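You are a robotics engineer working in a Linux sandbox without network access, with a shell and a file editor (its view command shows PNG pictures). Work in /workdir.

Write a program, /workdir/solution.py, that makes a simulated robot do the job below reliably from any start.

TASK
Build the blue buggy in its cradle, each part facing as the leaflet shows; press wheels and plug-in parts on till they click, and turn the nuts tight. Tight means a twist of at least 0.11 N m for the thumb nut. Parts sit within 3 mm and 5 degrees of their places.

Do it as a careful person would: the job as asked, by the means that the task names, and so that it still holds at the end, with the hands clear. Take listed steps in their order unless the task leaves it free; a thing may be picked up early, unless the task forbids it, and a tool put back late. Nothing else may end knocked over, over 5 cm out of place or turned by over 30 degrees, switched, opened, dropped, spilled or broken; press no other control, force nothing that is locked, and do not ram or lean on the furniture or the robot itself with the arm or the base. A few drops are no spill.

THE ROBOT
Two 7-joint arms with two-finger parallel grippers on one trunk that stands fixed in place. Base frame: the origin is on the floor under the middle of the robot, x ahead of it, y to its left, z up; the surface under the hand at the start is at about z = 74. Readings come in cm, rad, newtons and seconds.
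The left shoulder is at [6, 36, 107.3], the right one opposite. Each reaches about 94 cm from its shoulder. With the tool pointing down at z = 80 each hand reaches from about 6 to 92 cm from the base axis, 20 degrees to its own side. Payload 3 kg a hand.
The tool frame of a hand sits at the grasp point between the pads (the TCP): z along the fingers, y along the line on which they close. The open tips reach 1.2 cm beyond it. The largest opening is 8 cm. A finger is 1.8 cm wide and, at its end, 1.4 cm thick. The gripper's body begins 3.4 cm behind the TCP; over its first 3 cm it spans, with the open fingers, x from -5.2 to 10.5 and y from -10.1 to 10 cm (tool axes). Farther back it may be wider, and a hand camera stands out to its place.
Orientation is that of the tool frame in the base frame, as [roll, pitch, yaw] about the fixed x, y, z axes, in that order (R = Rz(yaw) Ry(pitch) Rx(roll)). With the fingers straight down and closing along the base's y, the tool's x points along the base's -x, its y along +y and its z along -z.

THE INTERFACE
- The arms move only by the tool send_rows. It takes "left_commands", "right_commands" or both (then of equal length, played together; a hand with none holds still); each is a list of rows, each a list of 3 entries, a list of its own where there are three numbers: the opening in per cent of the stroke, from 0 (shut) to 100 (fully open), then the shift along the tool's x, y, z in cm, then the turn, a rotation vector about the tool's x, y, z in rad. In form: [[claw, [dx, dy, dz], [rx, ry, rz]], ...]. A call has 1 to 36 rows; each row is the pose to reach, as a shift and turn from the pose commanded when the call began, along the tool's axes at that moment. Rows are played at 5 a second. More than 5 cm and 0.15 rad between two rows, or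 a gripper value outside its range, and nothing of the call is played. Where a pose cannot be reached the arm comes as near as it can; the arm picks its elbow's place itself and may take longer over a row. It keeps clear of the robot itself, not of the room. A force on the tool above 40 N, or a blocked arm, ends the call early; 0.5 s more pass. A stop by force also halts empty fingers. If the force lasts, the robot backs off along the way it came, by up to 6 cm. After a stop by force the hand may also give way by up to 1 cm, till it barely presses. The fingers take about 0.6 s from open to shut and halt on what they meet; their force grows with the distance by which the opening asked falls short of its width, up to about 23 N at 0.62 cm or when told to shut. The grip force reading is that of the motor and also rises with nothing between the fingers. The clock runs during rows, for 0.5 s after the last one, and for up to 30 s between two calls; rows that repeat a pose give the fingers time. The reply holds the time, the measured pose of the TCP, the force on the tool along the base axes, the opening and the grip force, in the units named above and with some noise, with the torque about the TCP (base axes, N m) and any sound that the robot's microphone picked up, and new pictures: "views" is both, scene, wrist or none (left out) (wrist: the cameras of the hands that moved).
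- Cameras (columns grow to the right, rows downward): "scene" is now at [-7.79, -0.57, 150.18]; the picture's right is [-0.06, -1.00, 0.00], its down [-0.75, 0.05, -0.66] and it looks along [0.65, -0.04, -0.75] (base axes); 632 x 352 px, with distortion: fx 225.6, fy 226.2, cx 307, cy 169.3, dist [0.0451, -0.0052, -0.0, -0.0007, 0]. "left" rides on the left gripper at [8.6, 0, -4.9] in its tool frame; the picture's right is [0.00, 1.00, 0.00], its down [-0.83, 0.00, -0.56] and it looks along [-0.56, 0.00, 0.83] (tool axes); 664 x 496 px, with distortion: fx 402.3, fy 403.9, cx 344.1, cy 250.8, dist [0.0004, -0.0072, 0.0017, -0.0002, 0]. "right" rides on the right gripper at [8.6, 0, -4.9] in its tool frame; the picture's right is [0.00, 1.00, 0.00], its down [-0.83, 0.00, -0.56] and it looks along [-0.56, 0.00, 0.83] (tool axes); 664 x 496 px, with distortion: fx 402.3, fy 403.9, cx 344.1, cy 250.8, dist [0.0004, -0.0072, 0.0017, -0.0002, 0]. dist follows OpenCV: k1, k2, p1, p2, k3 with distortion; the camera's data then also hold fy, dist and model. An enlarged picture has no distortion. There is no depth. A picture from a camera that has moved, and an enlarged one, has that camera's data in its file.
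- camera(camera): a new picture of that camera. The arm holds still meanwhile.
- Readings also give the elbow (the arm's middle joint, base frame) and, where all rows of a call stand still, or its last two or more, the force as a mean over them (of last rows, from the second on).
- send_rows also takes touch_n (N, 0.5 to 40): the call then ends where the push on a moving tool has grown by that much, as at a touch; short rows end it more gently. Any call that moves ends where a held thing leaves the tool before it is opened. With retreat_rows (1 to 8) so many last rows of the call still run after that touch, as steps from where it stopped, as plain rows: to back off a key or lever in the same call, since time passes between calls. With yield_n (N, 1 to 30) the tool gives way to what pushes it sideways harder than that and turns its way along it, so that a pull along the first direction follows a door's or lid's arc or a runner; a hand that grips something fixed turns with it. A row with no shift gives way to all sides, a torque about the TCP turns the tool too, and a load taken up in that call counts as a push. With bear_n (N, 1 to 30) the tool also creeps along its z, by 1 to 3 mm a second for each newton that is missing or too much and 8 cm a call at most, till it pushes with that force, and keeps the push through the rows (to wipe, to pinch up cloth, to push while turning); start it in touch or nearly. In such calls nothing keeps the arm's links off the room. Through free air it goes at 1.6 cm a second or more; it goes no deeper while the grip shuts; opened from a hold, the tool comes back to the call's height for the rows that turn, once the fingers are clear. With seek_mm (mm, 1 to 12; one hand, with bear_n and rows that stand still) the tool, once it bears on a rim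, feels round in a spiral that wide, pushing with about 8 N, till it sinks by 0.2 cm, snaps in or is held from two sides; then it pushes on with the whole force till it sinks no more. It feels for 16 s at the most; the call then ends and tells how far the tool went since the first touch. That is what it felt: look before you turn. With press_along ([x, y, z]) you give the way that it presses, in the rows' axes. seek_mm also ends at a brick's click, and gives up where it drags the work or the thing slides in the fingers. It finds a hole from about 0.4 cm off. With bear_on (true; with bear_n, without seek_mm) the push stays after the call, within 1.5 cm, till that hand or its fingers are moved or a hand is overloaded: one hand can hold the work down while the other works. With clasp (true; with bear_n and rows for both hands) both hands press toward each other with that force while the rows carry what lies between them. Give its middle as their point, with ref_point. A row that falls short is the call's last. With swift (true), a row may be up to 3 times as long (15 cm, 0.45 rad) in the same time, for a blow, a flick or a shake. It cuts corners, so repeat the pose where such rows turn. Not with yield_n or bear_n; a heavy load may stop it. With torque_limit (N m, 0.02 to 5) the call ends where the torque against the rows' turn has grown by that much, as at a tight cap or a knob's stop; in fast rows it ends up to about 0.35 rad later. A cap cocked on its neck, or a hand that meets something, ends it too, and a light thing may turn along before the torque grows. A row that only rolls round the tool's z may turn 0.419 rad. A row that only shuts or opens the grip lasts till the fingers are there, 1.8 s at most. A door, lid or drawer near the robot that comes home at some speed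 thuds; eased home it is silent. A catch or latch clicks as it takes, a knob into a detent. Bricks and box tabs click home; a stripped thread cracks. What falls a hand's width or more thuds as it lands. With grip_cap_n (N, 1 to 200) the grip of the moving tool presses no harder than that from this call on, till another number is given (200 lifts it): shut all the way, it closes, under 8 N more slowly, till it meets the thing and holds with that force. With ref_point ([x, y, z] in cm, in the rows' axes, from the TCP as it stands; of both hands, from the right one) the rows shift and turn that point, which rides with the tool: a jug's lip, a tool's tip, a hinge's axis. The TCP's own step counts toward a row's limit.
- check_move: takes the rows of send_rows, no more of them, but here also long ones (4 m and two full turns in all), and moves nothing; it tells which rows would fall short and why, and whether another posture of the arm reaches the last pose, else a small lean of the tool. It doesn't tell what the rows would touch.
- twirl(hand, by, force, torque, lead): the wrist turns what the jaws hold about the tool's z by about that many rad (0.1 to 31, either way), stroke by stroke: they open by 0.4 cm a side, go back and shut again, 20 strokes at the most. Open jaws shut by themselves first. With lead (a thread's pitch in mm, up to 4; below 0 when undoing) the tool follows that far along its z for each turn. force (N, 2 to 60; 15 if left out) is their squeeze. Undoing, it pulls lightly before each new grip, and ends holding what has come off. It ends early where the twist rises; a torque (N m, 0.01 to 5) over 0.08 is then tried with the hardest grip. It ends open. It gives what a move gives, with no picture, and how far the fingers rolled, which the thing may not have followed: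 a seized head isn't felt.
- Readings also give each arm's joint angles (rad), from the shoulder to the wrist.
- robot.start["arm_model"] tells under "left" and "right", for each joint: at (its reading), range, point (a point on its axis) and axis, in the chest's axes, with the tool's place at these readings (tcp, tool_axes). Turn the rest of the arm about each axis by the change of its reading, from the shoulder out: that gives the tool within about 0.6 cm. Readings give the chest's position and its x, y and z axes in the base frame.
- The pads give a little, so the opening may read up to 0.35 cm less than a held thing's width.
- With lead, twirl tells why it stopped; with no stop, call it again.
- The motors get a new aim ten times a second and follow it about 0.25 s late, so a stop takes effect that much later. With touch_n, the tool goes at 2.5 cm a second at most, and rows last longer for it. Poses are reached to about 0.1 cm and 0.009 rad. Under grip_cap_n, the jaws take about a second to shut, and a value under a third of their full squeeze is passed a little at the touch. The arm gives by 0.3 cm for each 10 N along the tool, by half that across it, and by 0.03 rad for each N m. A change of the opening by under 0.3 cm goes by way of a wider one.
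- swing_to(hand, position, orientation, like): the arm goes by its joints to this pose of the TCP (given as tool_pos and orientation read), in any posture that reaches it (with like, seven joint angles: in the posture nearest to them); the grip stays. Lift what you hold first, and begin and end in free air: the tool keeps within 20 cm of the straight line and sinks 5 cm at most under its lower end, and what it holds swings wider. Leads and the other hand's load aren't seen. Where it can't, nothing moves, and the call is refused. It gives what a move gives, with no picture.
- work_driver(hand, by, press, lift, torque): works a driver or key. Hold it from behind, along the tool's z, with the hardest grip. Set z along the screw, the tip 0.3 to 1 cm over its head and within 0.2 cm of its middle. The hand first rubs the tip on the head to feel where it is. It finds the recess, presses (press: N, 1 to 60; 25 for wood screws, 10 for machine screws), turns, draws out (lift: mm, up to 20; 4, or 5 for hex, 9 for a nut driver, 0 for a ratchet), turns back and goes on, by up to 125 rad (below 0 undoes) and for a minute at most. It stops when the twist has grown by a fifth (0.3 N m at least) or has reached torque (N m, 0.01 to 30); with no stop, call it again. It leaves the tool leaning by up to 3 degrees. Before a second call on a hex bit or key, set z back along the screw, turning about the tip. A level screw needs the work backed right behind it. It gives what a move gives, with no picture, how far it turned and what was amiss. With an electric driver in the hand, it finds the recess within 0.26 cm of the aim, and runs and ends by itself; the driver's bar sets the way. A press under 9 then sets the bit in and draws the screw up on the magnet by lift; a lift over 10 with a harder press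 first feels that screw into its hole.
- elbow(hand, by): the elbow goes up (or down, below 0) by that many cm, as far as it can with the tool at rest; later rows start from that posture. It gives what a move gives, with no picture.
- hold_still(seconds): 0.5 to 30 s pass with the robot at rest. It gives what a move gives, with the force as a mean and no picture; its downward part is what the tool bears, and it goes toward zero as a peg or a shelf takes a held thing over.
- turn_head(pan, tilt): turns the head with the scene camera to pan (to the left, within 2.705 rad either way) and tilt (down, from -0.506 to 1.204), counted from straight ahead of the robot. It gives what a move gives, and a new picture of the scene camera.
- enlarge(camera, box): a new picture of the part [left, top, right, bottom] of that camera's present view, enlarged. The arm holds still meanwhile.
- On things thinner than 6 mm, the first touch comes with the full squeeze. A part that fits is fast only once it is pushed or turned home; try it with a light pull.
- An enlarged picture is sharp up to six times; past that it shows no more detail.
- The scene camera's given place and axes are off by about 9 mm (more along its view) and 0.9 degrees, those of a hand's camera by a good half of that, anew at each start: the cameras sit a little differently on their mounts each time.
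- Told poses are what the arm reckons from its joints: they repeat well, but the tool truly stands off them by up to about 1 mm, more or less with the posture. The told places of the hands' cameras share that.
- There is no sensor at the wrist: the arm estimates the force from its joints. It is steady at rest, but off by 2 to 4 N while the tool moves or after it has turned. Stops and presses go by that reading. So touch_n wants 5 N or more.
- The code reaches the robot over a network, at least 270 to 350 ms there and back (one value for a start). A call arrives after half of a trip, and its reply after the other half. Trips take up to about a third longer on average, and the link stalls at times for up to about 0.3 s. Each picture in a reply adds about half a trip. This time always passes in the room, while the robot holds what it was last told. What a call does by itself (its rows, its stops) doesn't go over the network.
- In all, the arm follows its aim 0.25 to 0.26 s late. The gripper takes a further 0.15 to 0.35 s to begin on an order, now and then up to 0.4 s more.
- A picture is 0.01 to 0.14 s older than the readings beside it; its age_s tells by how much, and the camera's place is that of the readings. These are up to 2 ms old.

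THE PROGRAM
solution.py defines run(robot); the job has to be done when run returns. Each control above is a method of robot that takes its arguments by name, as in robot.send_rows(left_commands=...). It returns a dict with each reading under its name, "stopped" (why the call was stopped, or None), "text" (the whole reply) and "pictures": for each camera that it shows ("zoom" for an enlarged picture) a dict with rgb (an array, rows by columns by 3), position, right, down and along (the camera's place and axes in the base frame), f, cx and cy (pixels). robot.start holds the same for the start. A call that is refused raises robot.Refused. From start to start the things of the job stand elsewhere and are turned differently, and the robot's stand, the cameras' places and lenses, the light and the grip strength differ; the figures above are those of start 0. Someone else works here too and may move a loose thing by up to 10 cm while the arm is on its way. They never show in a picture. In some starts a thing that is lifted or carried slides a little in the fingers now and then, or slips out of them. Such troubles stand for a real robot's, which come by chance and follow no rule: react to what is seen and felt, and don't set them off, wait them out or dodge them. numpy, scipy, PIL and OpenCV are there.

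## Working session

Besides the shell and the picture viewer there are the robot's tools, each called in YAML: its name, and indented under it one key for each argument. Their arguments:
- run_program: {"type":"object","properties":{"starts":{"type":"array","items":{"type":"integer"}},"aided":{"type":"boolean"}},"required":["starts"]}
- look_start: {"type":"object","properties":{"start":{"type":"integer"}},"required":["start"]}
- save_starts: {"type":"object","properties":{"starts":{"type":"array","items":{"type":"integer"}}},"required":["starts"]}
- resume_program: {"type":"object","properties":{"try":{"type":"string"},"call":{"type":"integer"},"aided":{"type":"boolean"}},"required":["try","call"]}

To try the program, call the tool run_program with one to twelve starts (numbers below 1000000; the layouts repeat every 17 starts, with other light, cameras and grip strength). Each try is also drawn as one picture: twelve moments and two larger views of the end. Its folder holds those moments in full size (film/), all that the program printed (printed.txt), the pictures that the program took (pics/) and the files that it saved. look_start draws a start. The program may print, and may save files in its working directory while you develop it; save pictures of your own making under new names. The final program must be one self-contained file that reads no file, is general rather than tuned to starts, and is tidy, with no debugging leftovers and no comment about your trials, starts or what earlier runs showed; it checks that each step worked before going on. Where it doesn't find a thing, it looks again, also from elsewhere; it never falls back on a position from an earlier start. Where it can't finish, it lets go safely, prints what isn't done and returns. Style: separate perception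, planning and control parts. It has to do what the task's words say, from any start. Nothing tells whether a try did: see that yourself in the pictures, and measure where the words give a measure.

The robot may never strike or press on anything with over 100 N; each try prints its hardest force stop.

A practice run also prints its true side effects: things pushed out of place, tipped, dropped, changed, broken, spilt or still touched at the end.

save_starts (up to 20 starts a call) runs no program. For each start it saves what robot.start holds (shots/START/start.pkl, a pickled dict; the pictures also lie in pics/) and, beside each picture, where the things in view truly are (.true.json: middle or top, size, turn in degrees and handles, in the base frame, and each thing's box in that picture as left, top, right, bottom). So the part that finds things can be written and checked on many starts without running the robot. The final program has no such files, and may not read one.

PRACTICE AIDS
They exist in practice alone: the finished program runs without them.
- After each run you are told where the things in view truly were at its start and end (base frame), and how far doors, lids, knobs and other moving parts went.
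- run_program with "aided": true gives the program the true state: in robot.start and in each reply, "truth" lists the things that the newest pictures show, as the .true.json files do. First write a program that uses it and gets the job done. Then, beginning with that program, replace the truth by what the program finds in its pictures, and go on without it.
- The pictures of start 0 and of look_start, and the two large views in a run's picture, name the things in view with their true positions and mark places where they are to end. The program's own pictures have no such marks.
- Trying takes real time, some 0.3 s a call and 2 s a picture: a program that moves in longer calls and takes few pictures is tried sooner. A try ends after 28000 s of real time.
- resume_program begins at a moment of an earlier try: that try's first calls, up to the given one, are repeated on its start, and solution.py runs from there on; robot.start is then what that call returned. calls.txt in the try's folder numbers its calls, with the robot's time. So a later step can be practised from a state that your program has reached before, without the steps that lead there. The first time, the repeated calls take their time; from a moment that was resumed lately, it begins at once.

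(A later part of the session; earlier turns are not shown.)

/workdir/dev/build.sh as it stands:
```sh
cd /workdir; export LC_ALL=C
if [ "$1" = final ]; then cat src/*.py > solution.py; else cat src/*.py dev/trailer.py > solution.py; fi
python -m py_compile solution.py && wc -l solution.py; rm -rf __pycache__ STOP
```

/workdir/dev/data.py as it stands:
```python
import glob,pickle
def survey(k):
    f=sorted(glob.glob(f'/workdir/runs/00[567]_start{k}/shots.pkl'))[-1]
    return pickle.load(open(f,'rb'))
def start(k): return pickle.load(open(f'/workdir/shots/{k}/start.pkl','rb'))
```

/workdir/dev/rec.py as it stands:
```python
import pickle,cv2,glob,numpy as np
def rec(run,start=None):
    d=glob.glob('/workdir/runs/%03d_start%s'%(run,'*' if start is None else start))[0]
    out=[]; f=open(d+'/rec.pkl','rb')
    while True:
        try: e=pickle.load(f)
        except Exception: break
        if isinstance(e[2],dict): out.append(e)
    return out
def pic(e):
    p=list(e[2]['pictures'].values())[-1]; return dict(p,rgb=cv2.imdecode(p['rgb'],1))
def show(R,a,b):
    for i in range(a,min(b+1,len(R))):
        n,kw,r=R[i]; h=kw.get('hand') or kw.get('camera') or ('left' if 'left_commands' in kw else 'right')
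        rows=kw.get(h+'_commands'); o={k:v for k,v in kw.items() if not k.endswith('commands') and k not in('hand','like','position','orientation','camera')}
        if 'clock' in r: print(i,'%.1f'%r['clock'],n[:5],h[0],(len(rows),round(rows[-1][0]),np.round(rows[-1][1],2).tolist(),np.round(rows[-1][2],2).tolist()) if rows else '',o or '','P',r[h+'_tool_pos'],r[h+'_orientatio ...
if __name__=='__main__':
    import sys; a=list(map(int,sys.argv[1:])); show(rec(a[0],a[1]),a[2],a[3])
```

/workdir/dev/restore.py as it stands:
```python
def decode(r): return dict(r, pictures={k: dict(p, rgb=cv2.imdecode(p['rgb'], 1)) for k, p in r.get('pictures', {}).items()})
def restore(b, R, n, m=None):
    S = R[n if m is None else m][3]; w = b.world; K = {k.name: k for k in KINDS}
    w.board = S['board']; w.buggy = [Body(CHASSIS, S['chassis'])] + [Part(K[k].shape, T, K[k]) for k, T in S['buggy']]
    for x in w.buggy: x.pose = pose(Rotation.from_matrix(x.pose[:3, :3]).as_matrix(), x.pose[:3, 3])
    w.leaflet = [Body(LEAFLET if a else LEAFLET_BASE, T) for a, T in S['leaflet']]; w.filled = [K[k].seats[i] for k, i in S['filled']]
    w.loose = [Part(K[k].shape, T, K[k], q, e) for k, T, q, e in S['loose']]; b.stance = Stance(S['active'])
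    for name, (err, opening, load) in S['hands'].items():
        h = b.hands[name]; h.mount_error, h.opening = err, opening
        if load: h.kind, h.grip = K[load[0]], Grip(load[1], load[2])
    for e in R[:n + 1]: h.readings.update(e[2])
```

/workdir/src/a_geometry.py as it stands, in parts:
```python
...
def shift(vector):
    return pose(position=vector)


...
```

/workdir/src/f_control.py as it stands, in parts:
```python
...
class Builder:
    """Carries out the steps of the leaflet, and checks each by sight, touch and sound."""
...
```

```bash
cd /workdir && cat src/b_kit.py src/cc_world.py
```

```text
# ======================================================================================
# The kit
# ======================================================================================
# A part's axes are those that it has on the finished buggy: x to the rear and z up. Seats
# are given from the middle of the top of the chassis plate.

# A paint, relative to the grey mat under the same light: log brightness, its spread,
# (R - G) and (G - B) as shares of R + G + B, and the spread of its saturation.
PAINTS = {
    'mat': (-0.03, 0.16, 0.002, 0.003, 0.008), 'wood': (0.13, 0.22, 0.103, 0.106, 0.008),
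    'paper': (0.42, 0.3, 0.031, 0.03, 0.02), 'white': (0.1, 0.45, 0.042, 0.045, 0.02),
    'black': (-1.45, 0.5, 0.008, -0.01, 0.01), 'steel': (-0.1, 0.45, 0.026, 0.02, 0.02),
    'yellow': (-0.12, 0.4, 0.123, 0.3, 0.03), 'brass': (-0.25, 0.45, 0.148, 0.257, 0.02),
    'red': (-0.42, 0.32, 0.35, 0.03, 0.11), 'green': (-0.72, 0.35, -0.18, 0.18, 0.08),
    'teal': (-0.55, 0.4, -0.22, 0.03, 0.04), 'blue': (-0.1, 0.25, -0.14, -0.208, 0.03),
    'amber': (0.38, 0.22, 0.062, 0.14, 0.035)}
PAINT_NAMES = list(PAINTS)
SIDES = (1, -1)
POSTS = [(x, y) for x in (5.8, -5.8) for y in (3.6, -3.6)]
TABLE_HEIGHT = 74.0
TABLE_LEVEL, BOARD_LEVEL, DECK_LEVEL = -4.4, -2.6, 4.2

TABLE = Shape([block((-20, 50), 62, (TABLE_LEVEL - 3, TABLE_LEVEL), 'wood')])
SURROUNDS = Shape([block(90, (65, 90), 90, 'wood'), block(90, (-90, -63), (-9, 28), 'wood')])
BOARD = Shape(
    [block((-15, 17), 34, (BOARD_LEVEL - 0.02, BOARD_LEVEL), 'mat'),
     block((-15, 17), 34, (TABLE_LEVEL, BOARD_LEVEL - 0.02), 'wood', outlined=False)], 1.5)
CRADLE = Shape(
    [block(6.6, 3.6, (BOARD_LEVEL, -0.4), 'wood')]
    + [block((7.2 * s, 7.7 * s), 1.5, (BOARD_LEVEL, 0), 'wood') for s in SIDES]
    + [block((2.05, 4.45), (5 * s, 5.5 * s), (BOARD_LEVEL, 0), 'wood') for s in SIDES], 0.6)
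PEGS = Shape([rod(x, y, (BOARD_LEVEL, BOARD_LEVEL + 0.8), 0.24, 'wood')
              for x, y in [(-7.5, 21), (-7.5, -21), *itertools.product((1.5, 6.5), (24, 28.5))]])
LEAFLET = Shape([block((0, 0.3), 21, (0.4, 30.1), 'paper'), block((0, 2), 20, (0.4, 27), 'paper', outlined=False)], 1.5)
LEAFLET_FOOT = Shape([block((0, 0.3), 21, (0.4, 4), 'paper'), block((0.1, 0.2), 25, (-3, 4), 'wood')])
LEAFLET_BASE = Shape([block((0, 16), 21.3, (0, 0.3), 'paper')])
LEAFLET_LEAN = turn(29.5 * DEG * Y)

CHASSIS = Shape(
    [block(7, 4.8, (-0.4, 0), 'blue', fillet=0.08), block((-6.2, -5.55), 0.3, (0, 0.02), 'white', outlined=False)]
    + [rod(x, y, (-0.2, 5.2), 0.23, 'steel', fillet=0.15) for x, y in POSTS]
    + [solid for s in SIDES for solid in (
        block(4.91, (1.26 * s, 1.5 * s), (0, 0.8), 'black'),
        block((4.66 * s, 4.91 * s), 1.5, (0, 0.8), 'black'),
        block((-4.0, -0.1), (2.27 * s, 2.57 * s), (0, 1.48), 'black'),
        block((-4.0, -0.1), (4.58 * s, 4.8 * s), (0, 0.6), 'black'),
        block((-4.26, -3.96), (2.27 * s, 4.8 * s), (0, 0.9), 'black'),
        block((2.55, 2.85), (2.27 * s, 4.8 * s), (0, 0.9), 'black'))], 0.5)
DECK = Shape(
    [block(7, 4.8, (-0.4, 0), 'blue', fillet=0.06), block((-3.8, -3.35), 0.25, (0, 0.02), 'white', outlined=False),
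     block((-0.9, 2.9), 0.7, (0, 0.5), 'black'), block((-0.5, 2.5), 0.4, (0.5, 1.1), 'black'),
     block((-6.1, -5.5), 1, (0, 0.6), 'black')]
    + [block(1.8, (4.0 * s, 4.4 * s), (0, 0.6), 'black') for s in SIDES]
    + [block((-3.7, 1.9), (2.87 * s, 4.27 * s), (-1.95, -0.4), 'black') for s in SIDES]
    + [rod(x, y, (0, 0.005), 0.29, 'black') for x, y in POSTS], 0.5)
MOTOR = Shape(
    [block((-3.2, 0.6), 0.95, 1.1, 'yellow', fillet=0.2), block((0.6, 2.7), 0.8, 1, 'steel', fillet=0.45),
     block((2.7, 3.2), 0.7, 0.9, 'black', fillet=0.2),
     rod(-2.1, (0.95, 1.35), 0, 0.43, 'yellow'), rod(-2.1, (1.25, 2.15), 0, 0.27, 'white', fillet=0.1)], 0.3)
BATTERY = Shape([block(4.6, 1.2, 1.65, 'white', fillet=0.25)], 0.4)
SPACER = Shape([rod(0, 0, (-1.9, 1.9), 0.6, 'white'), rod(0, 0, (-1.905, 1.905), 0.27, 'black')], 0.2)
NUT = Shape([rod(0, 0, (0.3, 1.2), 1, 'brass'), rod(0, 0, (0, 0.3), 0.6, 'brass'),
             rod(0, 0, (1, 1.205), 0.28, 'black'), rod(0, 0, (-0.005, 0.2), 0.33, 'black')], 0.2)
WHEEL = Shape([rod(0, 0, (0.4, 1.4), 2.9, 'black'), rod(0, 0, (0.395, 1.405), 2.4, 'yellow'),
               rod(0, 0, (1, 1.41), 0.6, 'black'), rod(0, 0, (0, 0.4), 0.65, 'yellow'),
               rod(0, 0, (-0.005, 0.2), 0.33, 'black')], 0.35)
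COMPUTER = Shape(
    [block(3.3, 2.1, (0.8, 0.96), 'green'), block((1.95, 3.25), 0.7, (0.96, 1.7), 'steel'),
     block((-1.8, 1.0), 0.6, (0.96, 1.4), 'black'), block((-1.5, 0.7), 0.3, (1.4, 2.0), 'black'),
     block((-3, -2.1), 0.55, (0.96, 1.1), 'black'), block(1.74, 0.64, (0.1, 0.8), 'black')]
    + [block((-3.1, 1.9), (1.82 * s, 2.1 * s), (0.96, 1.8), 'black') for s in SIDES]
    + [rod(2.9 * a, 1.7 * b, (0, 0.8), 0.21, 'brass') for a in SIDES for b in SIDES], 0.3)
DRIVER = Shape(
    [block(2.2, 1.7, (0.8, 0.96), 'red'), block((-2.05, -1.35), 1.2, (0.96, 1.8), 'blue'),
     block(0.8, 0.8, (0.96, 2.3), 'steel'), block(1.38, 0.58, (0, 0.8), 'black')]
    + [rod(1.6, 0.9 * s, (0.96, 1.7), 0.32, 'black') for s in SIDES], 0.25)
SENSOR = Shape(
    [block(0.45, 2.2, (0.8, 2.9), 'teal', fillet=0.1), block((-0.78, 0.58), 1.38, (0, 0.8), 'black')]
    + [solid for s in SIDES for solid in (rod((-1.05, -0.45), 1.25 * s, 1.85, 0.75, 'steel'),
                                          rod((-1.06, -1), 1.25 * s, 1.85, 0.6, 'black'))], 0.25)
STRIP = Shape(
    [block(2.8, 0.55, (0.88, 1.58), 'white', fillet=0.12), block(2.16, 0.53, (0, 0.88), 'white')]
    + [block((x - 0.26, x + 0.26), 0.26, (1.58, 1.6), 'amber', outlined=False) for x in (-2.1, -0.7, 0.7, 2.1)], 0.25)


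@dataclass
class Pinch:
    """A spot at which the pads can take a part, and how far past that spot the fingertips may reach."""
    centre: tuple
    axis: np.ndarray
    width: float
    bites: tuple
    cost: float = 0.0


def spins(count):
    """Evenly spaced turns about z."""
    return np.array([turn(Z * 2 * np.pi * k / count) for k in range(count)])


@dataclass(eq=False)
class Kind:
    """A kind of part: how it looks, where the fingers may take it and how it goes on.

    travel is the length over which it goes home and thread the last of that, which takes turning.
    twins are the turns that leave it as it is. A squat part rights itself if it is set down askew.
    lettering is the height of the print on the sides of a part that has no other up and down.
    """
    name: str
    shape: Shape
    paint: str
    seats: list
    pinches: list
    travel: float
    joint: str = 'rests'
    twins: np.ndarray = field(default_factory=lambda: spins(1))
    squat: bool = False
    lettering: float = 0.0
    thread: float = 0.0

    def outward(self, seat):
        """The direction in which the part would come off a seat."""
        return seat[:3, 2] if abs(seat[2, 2]) < 0.5 else Z


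OVER = turn(np.pi * X)
ROUND = spins(24)
KINDS = [
    Kind('motor', MOTOR, 'yellow', [shift((-0.705, 3.575, 1.1)), shift((-0.705, -3.575, 1.1)) @ OVER],
         [Pinch((x, 0, 0.85 * s), Y, 1.9, (0.3, 0.13), cost) for x, cost in ((-2.2, 0.1), (-1.1, 0), (-0.3, 0.1)) for s in SIDES]
         + [Pinch((0, 0, 0), X, 6.4, (0.5,), 0.5), Pinch((-1.1, 0, 0), Z, 2.2, (0.5,), 0.5)],
         1.5, squat=True),
    Kind('battery', BATTERY, 'white', [shift((0, 0, 1.65))],
         [Pinch((x, 0, 1.15 * s), Y, 2.4, (0.4, 0.2), 0.15 * abs(x)) for x in (0, 2, -2) for s in SIDES]
         + [Pinch((2 * s, 0, 0), Z, 3.3, (0.6,), 0.3) for s in SIDES],
         2.3, twins=spins(2), lettering=0.3),
    Kind('spacer', SPACER, 'white', [shift((x, y, 1.9)) for x, y in POSTS],
         [Pinch((0, 0, 1.2), Y, 1.2, (0.8, 0.4))],
         5.2, twins=np.r_[ROUND, ROUND @ OVER]),
    Kind('deck', DECK, 'blue', [shift((0, 0, DECK_LEVEL))],
         [Pinch((0.1, 0, 0.3), Y, 1.4, (0.15,))] + [Pinch((0, 3.57 * s, -1.3), Y, 1.4, (0.5,), 0.5) for s in SIDES],
         1.6),
    Kind('nut', NUT, 'brass', [shift((x, y, DECK_LEVEL)) for x, y in POSTS],
         [Pinch((0, 0, 0.75), Y, 2, (0.45, 0.2, -0.03))],
         1.0, 'screws', ROUND, squat=True, thread=0.48),
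    Kind('wheel', WHEEL, 'yellow', [shift((-2.805, 4.9 * s, 1.1)) @ turn(-s * np.pi / 2 * X) for s in SIDES],
         [Pinch((0, 0, 0.9), Y, 5.8, (0.55, 0.35))],
         0.85, 'clicks', ROUND, squat=True),
    Kind('computer', COMPUTER, 'green', [shift((1, 0, 4.7))],
         [Pinch((0, 0, 1.35), Y, 4.2, (0.6, 0.3)), Pinch((0, 0, 0.9), X, 6.6, (0.5,), 0.6)],
         0.6, 'clicks', squat=True),
    Kind('driver', DRIVER, 'red', [shift((0.6, 0, 6.1))],
         [Pinch((0, 0, 1.8), Y, 1.6, (0.5, 0.25)), Pinch((0, 0, 0.88), Y, 3.4, (0.25,), 0.5),
          Pinch((0, 0, 0.88), X, 4.4, (0.3,), 0.5), Pinch((0, 0, 0.35), Y, 1.16, (0.25,), 0.2)],
         0.6, 'clicks'),
    Kind('sensor', SENSOR, 'teal', [shift((-5.7, 0, 4.25))],
         [Pinch((-0.05, 0, 2.2), Y, 4.4, (0.65, 0.4)), Pinch((-0.3, 0, 2), X, 1.5, (0.7,), 0.6)],
         0.6, 'clicks'),
    Kind('strip', STRIP, 'white', [shift((0, 4.2 * s, 4.35)) for s in SIDES],
         [Pinch((x, 0, 1.15), Y, 1.1, (0.5, 0.25), 0.3 * abs(x)) for x in (0, 2, -2)]
         + [Pinch((0, 0, 1.23), X, 5.6, (0.5,), 0.3)],
         0.5, 'clicks', spins(2), squat=True)]


def finger_thickness(z):
    return np.interp(z, (-2.9, 1.2), (2.65, 1.4))


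@functools.cache
def fingers(gap):
    """The two fingers in the tool frame, that far apart."""
    return Shape([block(0.9, (gap / 2 * s, (gap / 2 + finger_thickness(np.mean(z))) * s), z, 'black')
                  for s in SIDES for z in ((0.4, 1.2), (-1.2, 0.4), (-3.4, -1.2))])


PALM = Shape([block(1.9, 10.1, (-9.5, -3.4), 'white'), block((-5.2, -1.9), 1.6, (-8.2, -4.6), 'black'),
              block((7.6, 10.5), 1.4, (-8, -4.5), 'black'), block((1.9, 7.6), 0.6, (-8, -6), 'black'),
              rod(0, 0, (-16, -9.5), 5, 'white')], 1.0)
HAND_BOUNDS = Shape([block((-7, 10.5), 10, (-35, 1.2), 'white')])
CAMERA_MOUNT = shift((8.6, 0, -4.9)) @ turn(-34.2 * DEG * Y) @ turn(90 * DEG * Z)


def find_chassis(view):
    """The rough pose of the chassis in a picture of the whole table."""
    ahead = shift((50, 0, TABLE_HEIGHT - TABLE_LEVEL))
    view.expect([Body(TABLE, ahead), Body(BOARD, ahead)])
    view.expect([Body(TABLE, ahead)])
    board = search_level(BOARD, ahead, [view], (18, 22, 0.2))
    view.expect([Body(TABLE, board), Body(BOARD, board)])
    return search_level(CHASSIS, shift(board[:3, 3]), [view], (5, 5, 0.05))


def nearest_twin(kind, T, other):
    """Among the poses that are the same as T for this kind of part, the one nearest to another."""
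    twins = T @ kind.twins
    twin = twins[np.einsum('nij,ij->n', twins[:, :3, :3], other[:3, :3]).argmax()]
    if len(twins) < len(ROUND):
        return twin
    return nudged(other, np.r_[twin[:3, 3] - other[:3, 3], aligning(other[:3, 2], twin[:3, 2])])


def mismatch(kind, a, b):
    """The distance and the angle between two poses of a part, whatever its symmetry."""
    middle = shift(kind.shape.middle)
    return apart(nearest_twin(kind, a, b) @ middle, b @ middle)


class World:
    """What the robot knows: the board with its cradle, the leaflet, the buggy so far and the loose parts."""

    POOR, FAIR, GOOD = 0.35, 0.55, 0.8

    def __init__(self, chassis):
        self.board = chassis
        self.buggy = [Body(CHASSIS, chassis)]
        self.filled = []
        self.leaflet = [Body(LEAFLET, chassis @ shift((18, 12 * s, TABLE_LEVEL)) @ LEAFLET_LEAN) for s in SIDES]
        self.loose = []

    @property
    def chassis(self):
        return self.buggy[0].pose

    def fixtures(self):
        return [Body(shape, self.board) for shape in (TABLE, BOARD, CRADLE, PEGS)] + self.leaflet

    def bodies(self, without=None):
        return [body for body in self.fixtures() + self.buggy + self.loose if body is not without]

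    def parts(self, kind):
        return [part for part in self.loose if part.kind is kind]

    def open_seats(self, kind):
        return [seat for seat in kind.seats if not any(seat is other for other in self.filled)]

    def fill(self, kind, seat):
        self.filled.append(seat)
        self.buggy.append(Part(kind.shape, self.chassis @ seat, kind))

    def free_spot(self, radius, side, without=None):
        """A point on one side of the board, clear of the wheels' way, where a part of that radius has most room."""
        local = [(x, y * side, BOARD_LEVEL) for x in np.linspace(radius - 14, 13 - radius, 12)
                 for y in np.linspace(12, 32 - radius, 12) if y > min(18 + radius, 22) or abs(x + 3) > 3 + radius]
        spots = apply(self.board, local)
        free = np.min([body.distance(spots + Z) + (body.shape is PEGS) for body in self.bodies(without)[2:]], 0)
        return spots[np.argmax(np.minimum(free, radius + 4) - 0.08 * np.hypot(spots[:, 0] - 45, spots[:, 1]))]

    def find_board(self, views):
        jig = [Body(BOARD, self.board), Body(CRADLE, self.board)]
        fit_edges(jig, views, self.buggy + self.loose, 0.5, (0.3, 0.3, 0.03, 1e-3, 1e-3, 0.02))
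        self.board = jig[0].pose

    def find_leaflet(self, views):
        for view in views:
            view.expect([Body(TABLE, shift(-4 * Z) @ self.board), Body(BOARD, self.board), *self.buggy])
        behind = self.board @ shift((24, 0, TABLE_LEVEL)) @ LEAFLET_LEAN
        sheet = Body(LEAFLET, search_level(LEAFLET_FOOT, behind, views, (8, 25, 0.25)))
        fit_edges([sheet], views, self.buggy, 2.5, (2, 2, 0.02, 1e-3, 1e-3, 0.1))
        self.leaflet = [sheet, Body(LEAFLET_BASE, sheet.pose @ inverse(LEAFLET_LEAN))]

    def prepare(self, views, without=None):
        """Tells the views what is known, and gives the known bodies and their relief."""
        known = self.bodies(without)
        for view in views:
            view.expect(known)
        return Relief(known, self.board[:3, 3]), known

    def missing(self, kind):
        return len(self.open_seats(kind)) - len(self.parts(kind))

    def take_stock(self, views):
        """Looks in the views for all parts that are not accounted for, the large kinds first."""
        for kind in sorted(KINDS, key=lambda kind: -appearance(kind.shape)[2].mean()):
            tried, parts = [], []
            for least in self.GOOD, 0.7, self.FAIR:
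                if self.missing(kind):
                    relief, known = self.prepare(views)
                    spots = [spot for spot in relief.spots(kind, views)
                             if all(np.linalg.norm(spot - other) > 1 for other in tried)][:self.missing(kind) + 2]
                    tried += spots
                    parts += [recognise(kind, spot, views, relief, known) for spot in spots]
                for part in sorted(parts, key=lambda part: -part.quality):
                    if self.missing(kind) and part.quality > least and all(overlap(part, body) < 0.4 for body in self.bodies()):
                        self.loose.append(part)
                        parts.remove(part)

    def forget_absent(self, views):
        """Drops the loose parts at whose places the views show something else."""
        for view in views:
            view.expect(self.fixtures() + self.buggy)
        for part in list(self.loose):
            seeing = [view for view in views if view.shows(part.middle)]
            if len(seeing) > 1 and judge(replace(part), seeing, self.bodies(part), slack=(0.1, 0.03)).quality < self.POOR:
                self.loose.remove(part)

    def examine(self, part, views):
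        """Finds a loose part anew in close views, and drops it if it is not there."""
        if not views:
            return
        relief, known = self.prepare(views, part)
        found = max(recognise(part.kind, part.middle, views, relief, known),
                    judge_lying(part.kind, part.pose, views, relief, known), key=lambda part: part.quality)
        part.pose, part.quality, part.examined = found.pose, found.quality, True
        if part.quality < self.FAIR:
            self.loose.remove(part)

    def confirm(self, part, view):
        """Refines a loose part's pose by a view from just over it, and tells whether it lies as was thought."""
        relief, known = self.prepare([view], part)
        slack = LEVEL_SLACK if part.level else (0.15, 0.04)
        same = judge(replace(part), [view], known, reach=0.3, slack=slack)
        rival = recognise(part.kind, part.middle, [view], relief, known)
        distance, angle = mismatch(part.kind, rival.pose, same.pose)
        if same.quality < self.FAIR - 0.1 or rival.quality > same.quality + 0.03 and (distance > 0.6 or angle > 0.4):
            return False
        part.pose = nearest_twin(part.kind, same.pose, part.pose)
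        return True

    def follow_buggy(self, views, others=()):
        """Refits the buggy, which has play in its cradle and may drag the board along. Tells how well it shows."""
        others = [Body(CRADLE, self.board), *self.loose, *others]
        level = shift(Z * (self.board[2, 3] - self.chassis[2, 3])) @ levelled(CHASSIS, self.chassis)

        def placed(T):
            return [Body(body.shape, T @ inverse(self.chassis) @ body.pose) for body in self.buggy]

        def fitted(T):
            bodies = placed(T)
            fit = fit_edges(bodies, views, others, 0.25, (0.15, 0.15, 0.06, 0.002, 0.002, 0.02))
            return fit.agreement - max(0, abs(bodies[0].pose[2, 3] - level[2, 3]) - 0.15), bodies

        poses, bodies = stirred(level, 0 * Z, level_steps((1.3, 1.3, 0.05))), placed(level)
        scores = -0.03 * np.linalg.norm(poses[:, :2, 3] - level[:2, 3], axis=1)
        for view in views:
            edges = np.vstack([np.hstack(outline(body, view, [b for b in bodies + others if b is not body])) for body in bodies])
            if len(edges):
                local = np.c_[apply(inverse(level), edges[:, :3]), edges[:, 3:] @ level[:3, :3]]
                scores += Sketch(view, edges[:, :3].mean(0), 14).score(CHASSIS, poses, local[::2])
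        firm, pushed = fitted(level), fitted(poses[scores.argmax()])
        agreement, bodies = pushed if pushed[0] > firm[0] + 0.04 else firm
        if agreement > self.POOR:
            for body, found in zip(self.buggy, bodies):
                body.pose = found.pose
            offset = step_between(self.board, self.chassis) * [1, 1, 0, 0, 0, 1]
            play = np.repeat([0.35, 0.05], 3)
            self.board = nudged(self.board, offset - np.clip(offset, -play, play))
        return agreement

    def find_held(self, part, tool, view):
        """The part as it sits in the fingers, between whose pads it may have slid or turned."""
        view.expect(self.bodies())
        axes = tool[:3, :3]
        firm = judge(replace(part), [view], [], reach=0.25, slack=(0.08, 0.1, 0.08, 0.015, 0.015, 0.015), axes=axes)
        poses = stirred(part.pose, part.shape.middle, np.array(
            [np.r_[axes @ (x, 0, z), axes @ (0, angle, 0)]
             for x, z, angle in itertools.product(np.linspace(-1.5, 1.5, 11), np.linspace(-0.9, 1.2, 8), np.linspace(-0.9, 0.9, 13))]))
        rate = rating(part.shape, part.middle, [view])
        slid = max((judge(replace(part, pose=T), [view], [], reach=0.3, slack=(0.4, 0.1, 0.4, 0.03, 0.2, 0.03), axes=axes)
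                    for T in (part.pose, *poses[np.argsort(-rate(poses))[:3]])), key=lambda part: part.quality)
        found = slid if slid.quality > firm.quality + 0.04 else firm
        return replace(found, pose=nearest_twin(part.kind, found.pose, part.pose))

    def find_seated(self, kind, seat, views):
        """The part that has just been put on a seat."""
        self.follow_buggy(views, [Body(kind.shape, self.chassis @ seat)])
        known = self.prepare(views)[1]
        home, proud = (judge(Part(kind.shape, self.chassis @ shift(out * kind.outward(seat)) @ seat, kind), views, known,
                             reach=0.35, slack=(0.2, 0.05)) for out in (0, 0.45))
        return proud if proud.quality > home.quality + 0.03 else home
```

```bash
cd /workdir && cat src/e_planning.py; cat dev/lg.py; cat dev/lib.py
```

```text
@functools.cache
def hand_points(least, most):
    """Rows of a point on the hand and the room it needs, with the fingers sweeping between two gaps."""
    rows = [np.c_[PALM.skin, np.full(len(PALM.skin), 0.45)]]
    for z, side in itertools.product(np.linspace(1.2, -3.4, 12), SIDES):
        x, y = np.meshgrid(np.linspace(-0.9, 0.9, 6), np.linspace(least / 2, most / 2 + finger_thickness(z), 6))
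        rim = (z > 1) | (np.abs(x) == x.max()) | (y == y.min()) | (y == y.max())
        rows.append(np.c_[x[rim], side * y[rim], np.tile([z, 0.1], (rim.sum(), 1))])
    return np.vstack(rows)


def room(tool, points, bodies, limits=(-1, 4)):
    """The least distance from points on the hand to the bodies, in multiples of what they need, within limits."""
    least, needs, points = limits[1], points[:, 3], tool[:3, :3] @ points[:, :3].T + tool[:3, 3:]
    poses = np.array([body.pose for body in bodies])
    corners = poses[:, :3, :3] @ [body.shape.corners.T for body in bodies] + poses[:, :3, 3:]
    gaps = np.maximum(corners.min(2) - points.max(1), points.min(1) - corners.max(2)).max(1)
    for k in np.flatnonzero(gaps < least * needs.max()):
        shape, local = bodies[k].shape, poses[k, :3, :3].T @ (points - poses[k, :3, 3:])
        near = np.maximum(shape.low[:, None] - local, local - shape.high[:, None]).max(0) < least * needs
        if near.any():
            least = min(least, (shape.distance(local.T[near]) / needs[near]).min())
            if least < limits[0]:
                return limits[0]
    return least


@dataclass(eq=False)
class Grip:
    """A tool pose in a part's axes."""
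    pose: np.ndarray
    width: float
    cost: float = 0.0


@functools.cache
def grips(kind):
    """All the ways to hold a part, but for those that its symmetry gives."""
    found, part = [], [Body(kind.shape, np.eye(4))]
    for pinch, side in itertools.product(kind.pinches, SIDES if len(kind.twins) == 1 else [1]):
        closing, approach = side * pinch.axis, Y if pinch.axis[2] else -Z
        square = pose(np.c_[np.cross(closing, approach), closing, approach], pinch.centre)
        for step in range(32):
            anchors = [(0, bite, pinch.bites[0] - bite) for bite in pinch.bites]
            anchors += [(0.55 * s, 0.33, 0.5) for s in SIDES if step % 8 in (2, 3, 4, 5, 6)]
            for aside, bite, cost in anchors:
                T = square @ turn(Y * step * np.pi / 16) @ shift((aside, 0, bite - 1.2))
                if room(T, hand_points(pinch.width + 0.3, pinch.width + 0.7), part) >= 1:
                    found.append(Grip(T, pinch.width, pinch.cost + cost))
    return found


@dataclass(eq=False)
class Stance:
    """A hand at a tool pose, the arm's posture there, and how far the fingers open. It is false if there is none."""
    hand: str = None
    tool: np.ndarray = None
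    joints: np.ndarray = None
    cost: float = np.inf
    grip: Grip = None
    opening: float = 8.0

    def __bool__(self):
        return bool(np.isfinite(self.cost))


class Access:
    """The ways in which one hand can take or leave a part at any one of several poses."""

    TAKING, LEAVING = (1.4, 0.7), (0.9, 0.45)

    def __init__(self, planner, hand, poses, holds, obstacles, costs=0.0, part=None, seat=None):
        self.planner, self.hand, self.holds, self.obstacles, self.part, self.seat = planner, hand, holds, obstacles, part, seat
        self.plays = self.TAKING if part else self.LEAVING
        self.tools = np.asarray(poses)[None] @ np.array([grip.pose for grip in holds])[:, None]
        lean = np.arccos(np.clip(-self.tools[..., 2, 2], -1, 1))
        level, low_camera = np.abs(self.tools[..., 2, 1]) < 0.65, np.maximum(0, -self.tools[..., 2, 0])
        self.costs = np.where((lean < 72 * DEG) & level, lean ** 2 + low_camera ** 2 + costs, np.inf)
        self.bounds = self.costs.min(1)
        self.joints, self.unsolved = np.zeros((*self.costs.shape, 7)), np.isfinite(self.costs)
        self.best = functools.cache(self.choose)

    def solve(self, index):
        """Works out the arm's postures for one of the grips, and for its neighbours in the same go."""
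        rows, columns = np.nonzero(self.unsolved)
        batch = np.argsort(np.abs(rows - index))[:120]
        batch = rows[batch], columns[batch]
        self.joints[batch], strain = self.planner.postures(self.hand, self.tools[batch])
        self.costs[batch] += strain
        self.unsolved[batch] = False

    def choose(self, index):
        """The best stance for one of the grips."""
        if self.unsolved[index].any():
            self.solve(index)
        grip, tools, costs, best = self.holds[index], self.tools[index], self.costs[index], Stance()
        for k in np.argsort(costs):
            for rank, play in enumerate(self.plays):
                if costs[k] + 0.4 * rank < best.cost - 0.05:
                    opening = min(8, grip.width + play)
                    free = self.free_way(tools[k], hand_points(grip.width + 0.1, opening))
                    cost = costs[k] + 0.4 * rank + 0.12 * (4 - free) ** 2
                    if free > 1 and cost < best.cost:
                        best = Stance(self.hand, tools[k], self.joints[index, k], cost, grip, opening)
        return best

    def free_way(self, tool, points):
        """The least room that the hand has at a pose and on its way up from there."""
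        free = 4
        for height in 0, 2, 5:
            if free > 1:
                free = room(above(tool, height), points, self.obstacles, (1, free))
        return free


def above(tool, distance):
    """The pose that far up from a tool pose, going square to the line on which the fingers close."""
    return shift(distance * unit(Z - tool[2, 1] * tool[:3, 1])) @ tool


@dataclass
class Move:
    """A part's way from where it lies to a seat, or to a free spot if there is no seat."""
    part: Part = None
    take: Stance = None
    leave: Stance = None
    seat: np.ndarray = None
    cost: float = np.inf
    give: Stance = None
    receive: Stance = None

    def __bool__(self):
        return self.part is not None


class Planner:
    """Chooses grips, postures, viewpoints and routes."""

    def __init__(self, start, world):
        self.linkages = {hand: Linkage(start, hand) for hand in HANDS}
        self.world, self.failures, self.rests = world, [], {}
        self.rests = {hand: self.resting(hand) for hand in HANDS}

    def obstacles(self, without=None):
        return [Body(SURROUNDS, self.world.board)] + self.world.bodies(without)

    def limb_room(self, hand, joints):
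        """For rows of joint angles, how far the middle of the arm stays from tall things."""
        limbs = self.linkages[hand].limbs(joints)
        tall = [Body(SURROUNDS, self.world.board), *self.world.leaflet]
        tall += [Body(HAND_BOUNDS, rest.tool) for rest in self.rests.values() if rest.hand != hand]
        return np.min([body.distance(limbs.reshape(-1, 3)).reshape(limbs.shape[:2]) for body in tall], (0, 2))

    def postures(self, hand, tools):
        """Joint angles for tool poses, with costs that grow near walls and near poses that have failed."""
        joints, costs = self.linkages[hand].solve(tools)
        free = self.limb_room(hand, joints)
        costs += np.where(free < 8, np.inf, 0.2 * np.maximum(0, 12 - free))
        costs += 0.03 * np.maximum(0, -HANDS[hand] * tools[:, 1, 3] - 8)
        for failed in self.failures:
            if failed.hand == hand:
                costs += 2 * np.exp(-np.sum(((tools - failed.tool) * [2, 2, 2, 0.4]) ** 2, (-2, -1)))
        return joints, costs

    def takings(self, parts):
        return [Access(self, hand, part.pose @ part.kind.twins, grips(part.kind), self.obstacles(part), part=part)
                for part in parts for hand in HANDS]

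    def seating(self, hand, kind, seat, without):
        access = Access(self, hand, self.world.chassis @ seat @ kind.twins, grips(kind), self.obstacles(without), seat=seat)
        if kind.joint == 'screws':
            askew = [grip.pose[2, 2] > -np.cos(8 * DEG) for grip in grips(kind)]
            access.costs[askew] = access.bounds[askew] = np.inf
        return access

    def setting_down(self, hand, kind, holds=None, without=None, turned=np.eye(4), side=None, lift=0):
        """Access to the freest spot on one side of the board, for a part that is to stand there, upright or turned."""
        spot, poses, costs = self.world.free_spot(kind.shape.radius, side or HANDS[hand], without) + lift * Z, [], []
        tilts = [0 * X] + [22.5 * DEG * axis for axis in (X, -X, Y, -Y) if kind.squat]
        for tilt, spin in itertools.product(tilts, spins(12)):
            T = spin @ turn(tilt) @ turned @ shift(-kind.shape.middle)
            poses.append(shift(spot - Z * apply(T, kind.shape.skin)[:, 2].min()) @ T)
            costs.append(2 * np.linalg.norm(tilt))
        return Access(self, hand, poses, holds or grips(kind), self.obstacles(without), costs)

    def way_down(self, hand, load, grip):
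        """A stance in which a hand gets rid of its load: upright if it can, and from as low as it can."""
        turns = np.eye(4), lying(load), pose(load.pose[:3, :3]), pose((OVER @ inverse(grip.pose))[:3, :3])
        for lift, turned in itertools.product((0, 0.5, 1.2, 2.5), turns):
            stances = (self.setting_down(hand, load.kind, [grip], None, turned, side, lift).best(0) for side in SIDES)
            if stance := cheapest(stances):
                return stance
        return Stance()

    def carry(self, takes, leaves, active=None):
        """The best move in which one hand takes a part and leaves it."""
        queue, best = [], Move()
        for take, leave in itertools.product(takes, leaves):
            if take.hand == leave.hand:
                extras = np.array([grip.cost + 0.15 * (take.hand != active) for grip in take.holds])
                bounds = take.bounds + leave.bounds + extras
                queue += [(bounds[k], extras[k], k, take, leave) for k in np.flatnonzero(np.isfinite(bounds))]
        for bound, extra, k, take, leave in sorted(queue, key=lambda entry: entry[0]):
            if bound > 0.7 * best.cost - 0.2:
                break
            cost = extra + leave.best(k).cost
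            if cost + take.bounds[k] < best.cost and cost + take.best(k).cost < best.cost:
                best = Move(take.part, take.best(k), leave.best(k), leave.seat, cost + take.best(k).cost)
        return best

    def to_free_spot(self, takes, side=None, upright=False):
        return cheapest([Move()] + [
            self.carry([take], [self.setting_down(take.hand, take.part.kind, None, take.part,
                                                  np.eye(4) if upright else lying(take.part), side)]) for take in takes])

    def from_hand_to_hand(self, takes, leaves):
        """A move in which one hand takes a part and the other leaves it."""
        for take, leave in itertools.product(takes, leaves):
            if take.hand == leave.hand:
                continue
            firsts = [stance for stance in map(take.best, range(len(take.holds))) if stance.cost < 4]
            seconds = [stance for stance in map(leave.best, range(len(leave.holds) * bool(firsts))) if stance.cost < 4]
            twins = take.part.kind.twins
            pairs = [(a.cost + a.grip.cost + b.cost + b.grip.cost + facing[2, 2], a, b, facing)
                     for a, b in itertools.product(firsts, seconds)
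                     for facing in inverse(a.grip.pose) @ twins[::max(1, len(twins) // 8)] @ b.grip.pose if facing[2, 2] < 0.05]
            for cost, a, b, facing in sorted(pairs, key=lambda pair: pair[0])[:8000]:
                giving = [Body(fingers(a.grip.width), np.eye(4)), Body(fingers(a.grip.width + 1), np.eye(4)), Body(PALM, np.eye(4))]
                points = hand_points(b.grip.width, b.grip.width + 1.2)
                if all(room(facing @ shift(-back * Z), points, giving, (1.5, 2)) > 1.5 for back in (0, 2, 5)):
                    give, receive = self.meeting(a, b, facing)
                    if give:
                        return Move(take.part, a, b, leave.seat, cost, give, receive)
        return Move()

    def meeting(self, take, leave, facing):
        """Stances in mid air at which the taker stands to the giver as facing says."""
        side = HANDS[take.hand]
        place = shift((min(48, self.world.board[0, 3] + 3), 0, TABLE_HEIGHT + 31))
        tools = np.concatenate([place @ turn(-side * heading * Z) @ turn((np.pi / 2 + dip) * Y) @ spins(16)
                                for heading in np.radians([50, 70, 90]) for dip in np.radians([0, 20, 45])])
        (first, a), (second, b) = self.postures(take.hand, tools), self.postures(leave.hand, tools @ facing)
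        limbs = self.linkages[take.hand].limbs(first)[:, None] - self.linkages[leave.hand].limbs(second)[:, :, None]
        costs = (a + b + 0.3 * np.maximum(0, 22 - np.linalg.norm(limbs, axis=-1).min((1, 2)))
                 + 5 * np.maximum(0, (tools @ facing)[:, 2, 2]) + tools[:, 2, 1] ** 4 + (tools @ facing)[:, 2, 1] ** 4)
        k = costs.argmin()
        return (Stance(take.hand, tools[k], first[k], costs[k], take.grip, take.grip.width + 1),
                Stance(leave.hand, tools[k] @ facing, second[k], costs[k], leave.grip, min(8, leave.grip.width + 1.2)))

    def onward(self, parts, seats, active=None):
        """The simplest move that brings one of these like parts to one of the seats, or nearer to that."""
        kind, takes = parts[0].kind, self.takings(parts)
        leaves = [self.seating(hand, kind, seat, parts[0] if len(parts) == 1 else None) for seat in seats for hand in HANDS]
        direct = self.carry(takes, leaves, active)
        if direct.cost < 6:
            return direct
        standing = {side: Part(kind.shape, shift(self.world.free_spot(kind.shape.radius, side) - Z * kind.shape.low[2]), kind)
                    for side in SIDES}
        costs = {side: self.carry(self.takings([there]), leaves).cost + 0.03 * np.linalg.norm(parts[0].middle - there.middle)
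                 for side, there in standing.items()}
        side = min(costs, key=costs.get)
        if costs[side] >= direct.cost - 2:
            return direct
        return (self.to_free_spot(takes, side, upright=True)
                or self.from_hand_to_hand(takes, leaves + [self.setting_down(hand, kind) for hand in HANDS])
                or direct or self.to_free_spot(takes, side))

    def clearing(self, parts, seats):
        """A move that takes away a loose part which keeps the hands from these parts or from their seats."""
        bare = copy.copy(self)
        bare.world = copy.copy(self.world)
        bare.world.loose = []
        move = bare.onward(parts[:1], seats)
        stances = [stance for stance in (move.take, move.leave) if stance]
        return self.to_free_spot(self.takings([part for part in self.world.loose if part is not move.part and any(
            room(stance.tool, hand_points(stance.grip.width, stance.opening), [part]) < 2 for stance in stances)]))

    def next_move(self, parts, seats, active=None):
        return self.onward(parts, seats, active) or self.clearing(parts, seats)

    def viewpoint(self, hand, target, heading, elevation, distance, leeway=1.0):
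        """A stance from which the hand's camera looks at a point about as asked, and sees it."""
        tools, costs = [], []
        for aside, up, back in itertools.product(np.arange(-6, 6) * 30 * DEG, (0, 12 * DEG, -10 * DEG), (0, 6)):
            aim = turn((heading + aside) * Z) @ turn((np.pi / 2 + elevation + up) * Y) @ turn(np.pi / 2 * Z)
            tools.append(shift(target) @ aim @ shift(-(distance + back) * Z) @ inverse(CAMERA_MOUNT))
            costs.append((aside / leeway) ** 2 + 2 * abs(up) + back / 15)
        tools = np.array(tools)
        joints, strain = self.postures(hand, tools)
        others = [body for body in self.world.bodies() if body.distance(target[None])[0] > 0.4]
        sight = unit((tools @ CAMERA_MOUNT)[:, :3, 3] - target)
        costs = strain + costs + 2 * (first_hits(others, target, sight)[0] < distance)
        for k in np.argsort(costs)[:np.isfinite(costs).sum()]:
            if room(tools[k], hand_points(8, 8) + [0, 0, 0, 2.5], self.obstacles()) >= 1:
                return Stance(hand, tools[k], joints[k], costs[k])
        return Stance()

    def resting(self, hand):
        """A stance out of the other arm's way."""
        tools = np.array([shift((31, y * HANDS[hand], TABLE_HEIGHT + 44)) @ turn(np.pi * Y) for y in (47, 43, 39, 35, 31)])
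        joints, costs = self.postures(hand, tools)
        free = Body(SURROUNDS, self.world.board).distance(tools[:, :3, 3])
        k = np.argmin(costs + 0.3 * np.arange(len(tools)) + np.maximum(0, 17 - free))
        return Stance(hand, tools[k], joints[k], costs[k])

    def aloft(self, tool, points):
        """The tool pose, raised if need be till these points on the hand are well over the parts and the buggy."""
        points = apply(tool, points[:, :3])
        top = max(body.corners[:, 2].max() for body in self.world.buggy + self.world.loose)
        over_buggy = np.abs(points[:, :2] - self.world.chassis[:2, 3]).max(1) < 11
        return shift(Z * np.max(np.where(over_buggy, top + 2.5, self.world.board[2, 3] + 3.3) - points[:, 2], initial=0)) @ tool

    def swings(self, hand, start, goal, points, obstacles):
        """Postures along the direct swing to a goal, or None if these points on the hand or the arm would not pass."""
        path = np.linspace(start, goal, 5 + 2 * int(np.abs(goal - start) @ [4, 4, 3, 3, 2, 2, 1.5]))
        tools, limb_room = self.linkages[hand].forward(path)[0], self.limb_room(hand, path)
        if limb_room.min() < min(7, limb_room[0] - 0.5, limb_room[-1] - 0.5):
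            return None
        wide = points + [0, 0, 0, 1.7]
        least = min(1, *(room(tool, wide, obstacles) - 0.15 for tool in tools[[0, -1]]))
        if any(room(tool, wide, obstacles, (-1, 1)) < least for tool in tools[1:-1]):
            return None

        def legs(first, last):
            tips = tools[first:last + 1, :3, 3]
            line = np.linspace(tips[0], tips[-1], len(tips))
            if np.abs(tips - line).max() < 12 and tips[:, 2].min() > line[:, 2].min() - 3.5:
                return [path[last]]
            return legs(first, (first + last) // 2) + legs((first + last) // 2, last)

        return legs(0, len(path) - 1)

    def route(self, hand, start, goal, points, others):
        """Postures by which an arm swings to a goal, by way of higher or nearer poses if need be, or None."""
        linkage, obstacles = self.linkages[hand], self.obstacles() + others
        if direct := self.swings(hand, start, goal, points, obstacles):
            return direct
        guesses = np.linspace(start, goal, 3)[[1, 0, 2]]
        ends = linkage.forward(guesses)[0]
        ends[0, :3, 3] = ends[1:, :3, 3].mean(0)
        hub = np.array([38, 15 * HANDS[hand], TABLE_HEIGHT + 32])
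        vias, reached = linkage.descend(np.array([shift(share * (hub - tool[:3, 3]) + lift * Z) @ tool
                                                  for share, lift in ((0, 6), (0.3, 0), (0.6, 0), (1, 0)) for tool in ends]),
                                        np.tile(guesses, (4, 1)))
        unvisited, routes = dict(enumerate(vias[reached])), [[start]]
        for route in routes:
            for key, via in list(unvisited.items()):
                if there := self.swings(hand, route[-1], via, points, obstacles):
                    if onward := self.swings(hand, unvisited.pop(key), goal, points, obstacles):
                        return route[1:] + there + onward
                    routes.append(route + there)
        return None


def cheapest(options):
    return min(options, key=lambda option: option.cost)


def lying(part):
    """The turn of a part as it would lie flat, the same way up as now."""
    return pose(levelled(part.shape, part.pose)[:3, :3])
"""compact view of logs: python dev/lg.py RUN [starts]"""
import sys,glob,re
run=int(sys.argv[1]); 
for d in sorted(glob.glob('/workdir/runs/%03d_start*'%run),key=lambda d:int(d.rpartition('start')[2])):
    k=d.rpartition('start')[2]
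    if sys.argv[2:] and k not in sys.argv[2:]: continue
    print('==',k,'L%d'%(int(k)%17)); n=0
    for l in open(d+'/log.txt'):
        l=l.rstrip(); w=l.split()+['']*3; nums=[[float(x) for x in g.split()] for g in re.findall(r'\[([-\d. e]+)\]',l)]; mx=lambda i:max(map(abs,nums[i])); t=w[2]
        if t in('found','gap'): continue
        if t=='PLAN' and not re.search(r'SPOT|HAND|None| c[3-9]\.',l): continue
        if t=='confirm' and w[3]=='True' and nums[-1][0]>0.52 and mx(-3)<0.3: continue
        if t=='held' and mx(0)<0.22 and mx(1)<2.5 and max(nums[2])>0.55: continue
        if t=='buggy' and float(w[3])>0.42 and mx(0)<0.33 and mx(1)<2.5: continue
        if t=='push' and w[3]=='True': continue
        if t=='examine' and float(re.search(r' q([-\d.]+)',l)[1])>0.7 and float(w[-5])<0.3: continue
        if t=='seated' and mx(0)<0.17 and mx(1)<2.5 and float(l.rpartition('q')[2])>0.6: continue
        if t=='send_rows' and ('TOUCH' in l or 'snap' in l): continue
        if t=='twirl' and 'torque asked' in l: continue
        if t=='stock:' and '[]' in l: continue
        n+=1
        if n<(60 if sys.argv[2:] else 16) or t=='END': print(re.sub(r'\(stopped in (row \d+).*','\\1',l)[:140])
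import sys,pickle,time,os,glob
os.environ['OMP_NUM_THREADS']=os.environ['OPENBLAS_NUM_THREADS']='1'
sys.path.insert(0,'/workdir/dev')
for f in sorted(glob.glob('/workdir/src/*.py')): exec(compile(open(f).read(),f,'exec'))
from mont import mont
from data import survey as survey_data, start as start_data
np.set_printoptions(suppress=True,precision=2,linewidth=200); cv2.setNumThreads(1)
K={k.name:k for k in KINDS}
def rpy(T): return Rotation.from_matrix(T[:3,:3]).as_euler('xyz',degrees=True).round(1)
def mkview(p,err=np.eye(4)): return View(p,err,[Body(fingers(round(p['gap'],1)),p['tool'])] if 'tool' in p else [])
def draw(v,bodies,others=(),scale=1,crop=None,gamma=0.7,size=None):
    im=(255*(v.rgb[:,:,::-1]/255.)**gamma).astype(np.uint8); off=np.zeros(2)
    if size:
        c=v.project(bodies[0].middle); r=v.focal/v.local(bodies[0].middle)[2]*(bodies[0].shape.radius+(crop or 0.5)); scale=size/2/r; off=c-r
        im=cv2.warpAffine(im,np.array([[scale,0,-off[0]*scale],[0,scale,-off[1]*scale]]),(size,size),flags=cv2.INTER_CUBIC)
    else: im=cv2.warpAffine(im,np.array([[scale,0,0],[0,scale,0.]]),(int(im.shape[1]*scale),int(im.shape[0]*scale)),flags=cv2.INTER_CUBIC)
    for b in bodies:
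        for p in (v.project(outline(b,v,[o for o in [*bodies,*others] if o is not b])[0])-off)*scale: cv2.circle(im,tuple((p*16).round().astype(int)),10,(255,0,255),-1,cv2.LINE_AA,4)
    return np.ascontiguousarray(im[::-1,::-1])
def paint_stats(pairs):
    "pairs: (view, bodies)"
    D={}
    for v,bodies in pairs:
        v.tints=None; v.expect(bodies)
        g=np.stack(np.meshgrid(np.arange(0,v.size[0],2),np.arange(0,v.size[1],2)),-1); rays=unit(np.insert((g-v.centre)/v.focal,2,1,-1))@v.pose[:3,:3].T
        d,p=first_hits(bodies,v.eye,rays.reshape(-1,3)); p[first_hits(v.hand,v.eye,rays.reshape(-1,3))[0]<d]=-1; p=p.reshape(g.shape[:2])
        for i,n in enumerate(PAINT_NAMES):
            m=cv2.erode(np.uint8(p==i),None)>0; t=v.tints[::2,::2][m]
            if len(t): D.setdefault(n,[]).append(t[np.random.randint(len(t),size=min(len(t),150))])
    for n in D:
        t=np.array([k[i] for k,i in zip(TINT_TICKS,np.unravel_index(np.concatenate(D[n]),[len(k) for k in TINT_TICKS]))]).T; t+=(np.random.rand(*t.shape)-.5)*[.1,.02,.02]
        m=np.median(t,0); h=unit(m[1:]+0.01); q=lambda x:np.percentile(x,[3,16,50,84,97]).round(3)
        print(f'{n:7s}',len(t),'L',q(t[:,0]),'ab %.3f %.3f'%tuple(m[1:]),'rad',q((t[:,1:]-m[1:])@h)*100,'tan',q((t[:,1:]-m[1:])@[h[1],-h[0]])*100)
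NAMES={'drive motor':'motor','buggy battery':'battery','deck spacer':'spacer','upper deck':'deck','drive wheel':'wheel','thumb nut':'nut','computer board':'computer','driver board':'driver','range finder':'sensor','light bar':'strip'}
def truths(shots):
    T={}
    for p in shots:
        for t in p.get('read',{}).get('truth',[]): T[(t['name'],tuple(np.round(t['centre'],0)))]=t
    return [dict(t,kind=NAMES[t['name']]) for t in T.values()]
def versus(part,T):
    c=[t for t in T if t['kind']==part.kind.name]; tilt=np.arccos(np.clip(part.pose[2,2],-1,1))/DEG
    s='%-8s %s tilt %3.0f yaw %4.0f q %.2f (%.2f %.2f)'%(part.kind.name,part.middle.round(1),tilt,rpy(part.pose)[2],part.quality,*getattr(part,'why',(0,0)))
    if not c: return s,0,0
    t=min(c,key=lambda t:np.linalg.norm(t['centre']-part.middle)); d=np.linalg.norm(t['centre']-part.middle); tt=t.get('tilt',0)
    z=part.skin[:,2]; dz=np.abs([z.min(),z.max()]-np.array(t['foot_top_z'])).max() if 'foot_top_z' in t else 0
    return s+' | d %.2f dz %.2f tilt %s'%(d,dz,tt),d,dz
from rec import rec,pic,show
exec(open('/workdir/dev/restore.py').read())
class Fake:
    class Refused(Exception): pass
    def __init__(s,R): s.start=decode(R[0][2])
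def state(R,n):
    "the Builder as it was when call n had just returned"
    global find_chassis
    f=find_chassis; find_chassis=lambda v:R[1][3]['chassis']; b=Builder(Fake(R)); find_chassis=f
    restore(b,R,n); return b
def view(b,R,n):
    h=b.hands[R[n][1]['camera']]; return View(pic(R[n]),h.mount_error,[state(R,n).hands[h.name].bodies()[0]])
def truth(R,n,name): return [(np.round(t['centre'],1).tolist(),t.get('yaw'),t.get('tilt')) for t in R[n][2].get('truth',[]) if NAMES.get(t['name'])==name]
```

```bash
cd /workdir && cat > dev/opts.py <<'EOF'
def _skip(*names):
    f = Builder.install
    Builder.install = lambda s, k: None if k.name in names else f(s, k)
if _START not in (32,): _skip('nut')
if _START == 49:
    _aim = Builder.aim
    Builder.aim = lambda s, h, seat: shift((0.25, 0, 0) if h.kind.name == 'wheel' else (0.18, 0.18, 0)) @ _aim(s, h, seat)
EOF
sh dev/build.sh; rm -f STOP
```

```text
2130 solution.py
```

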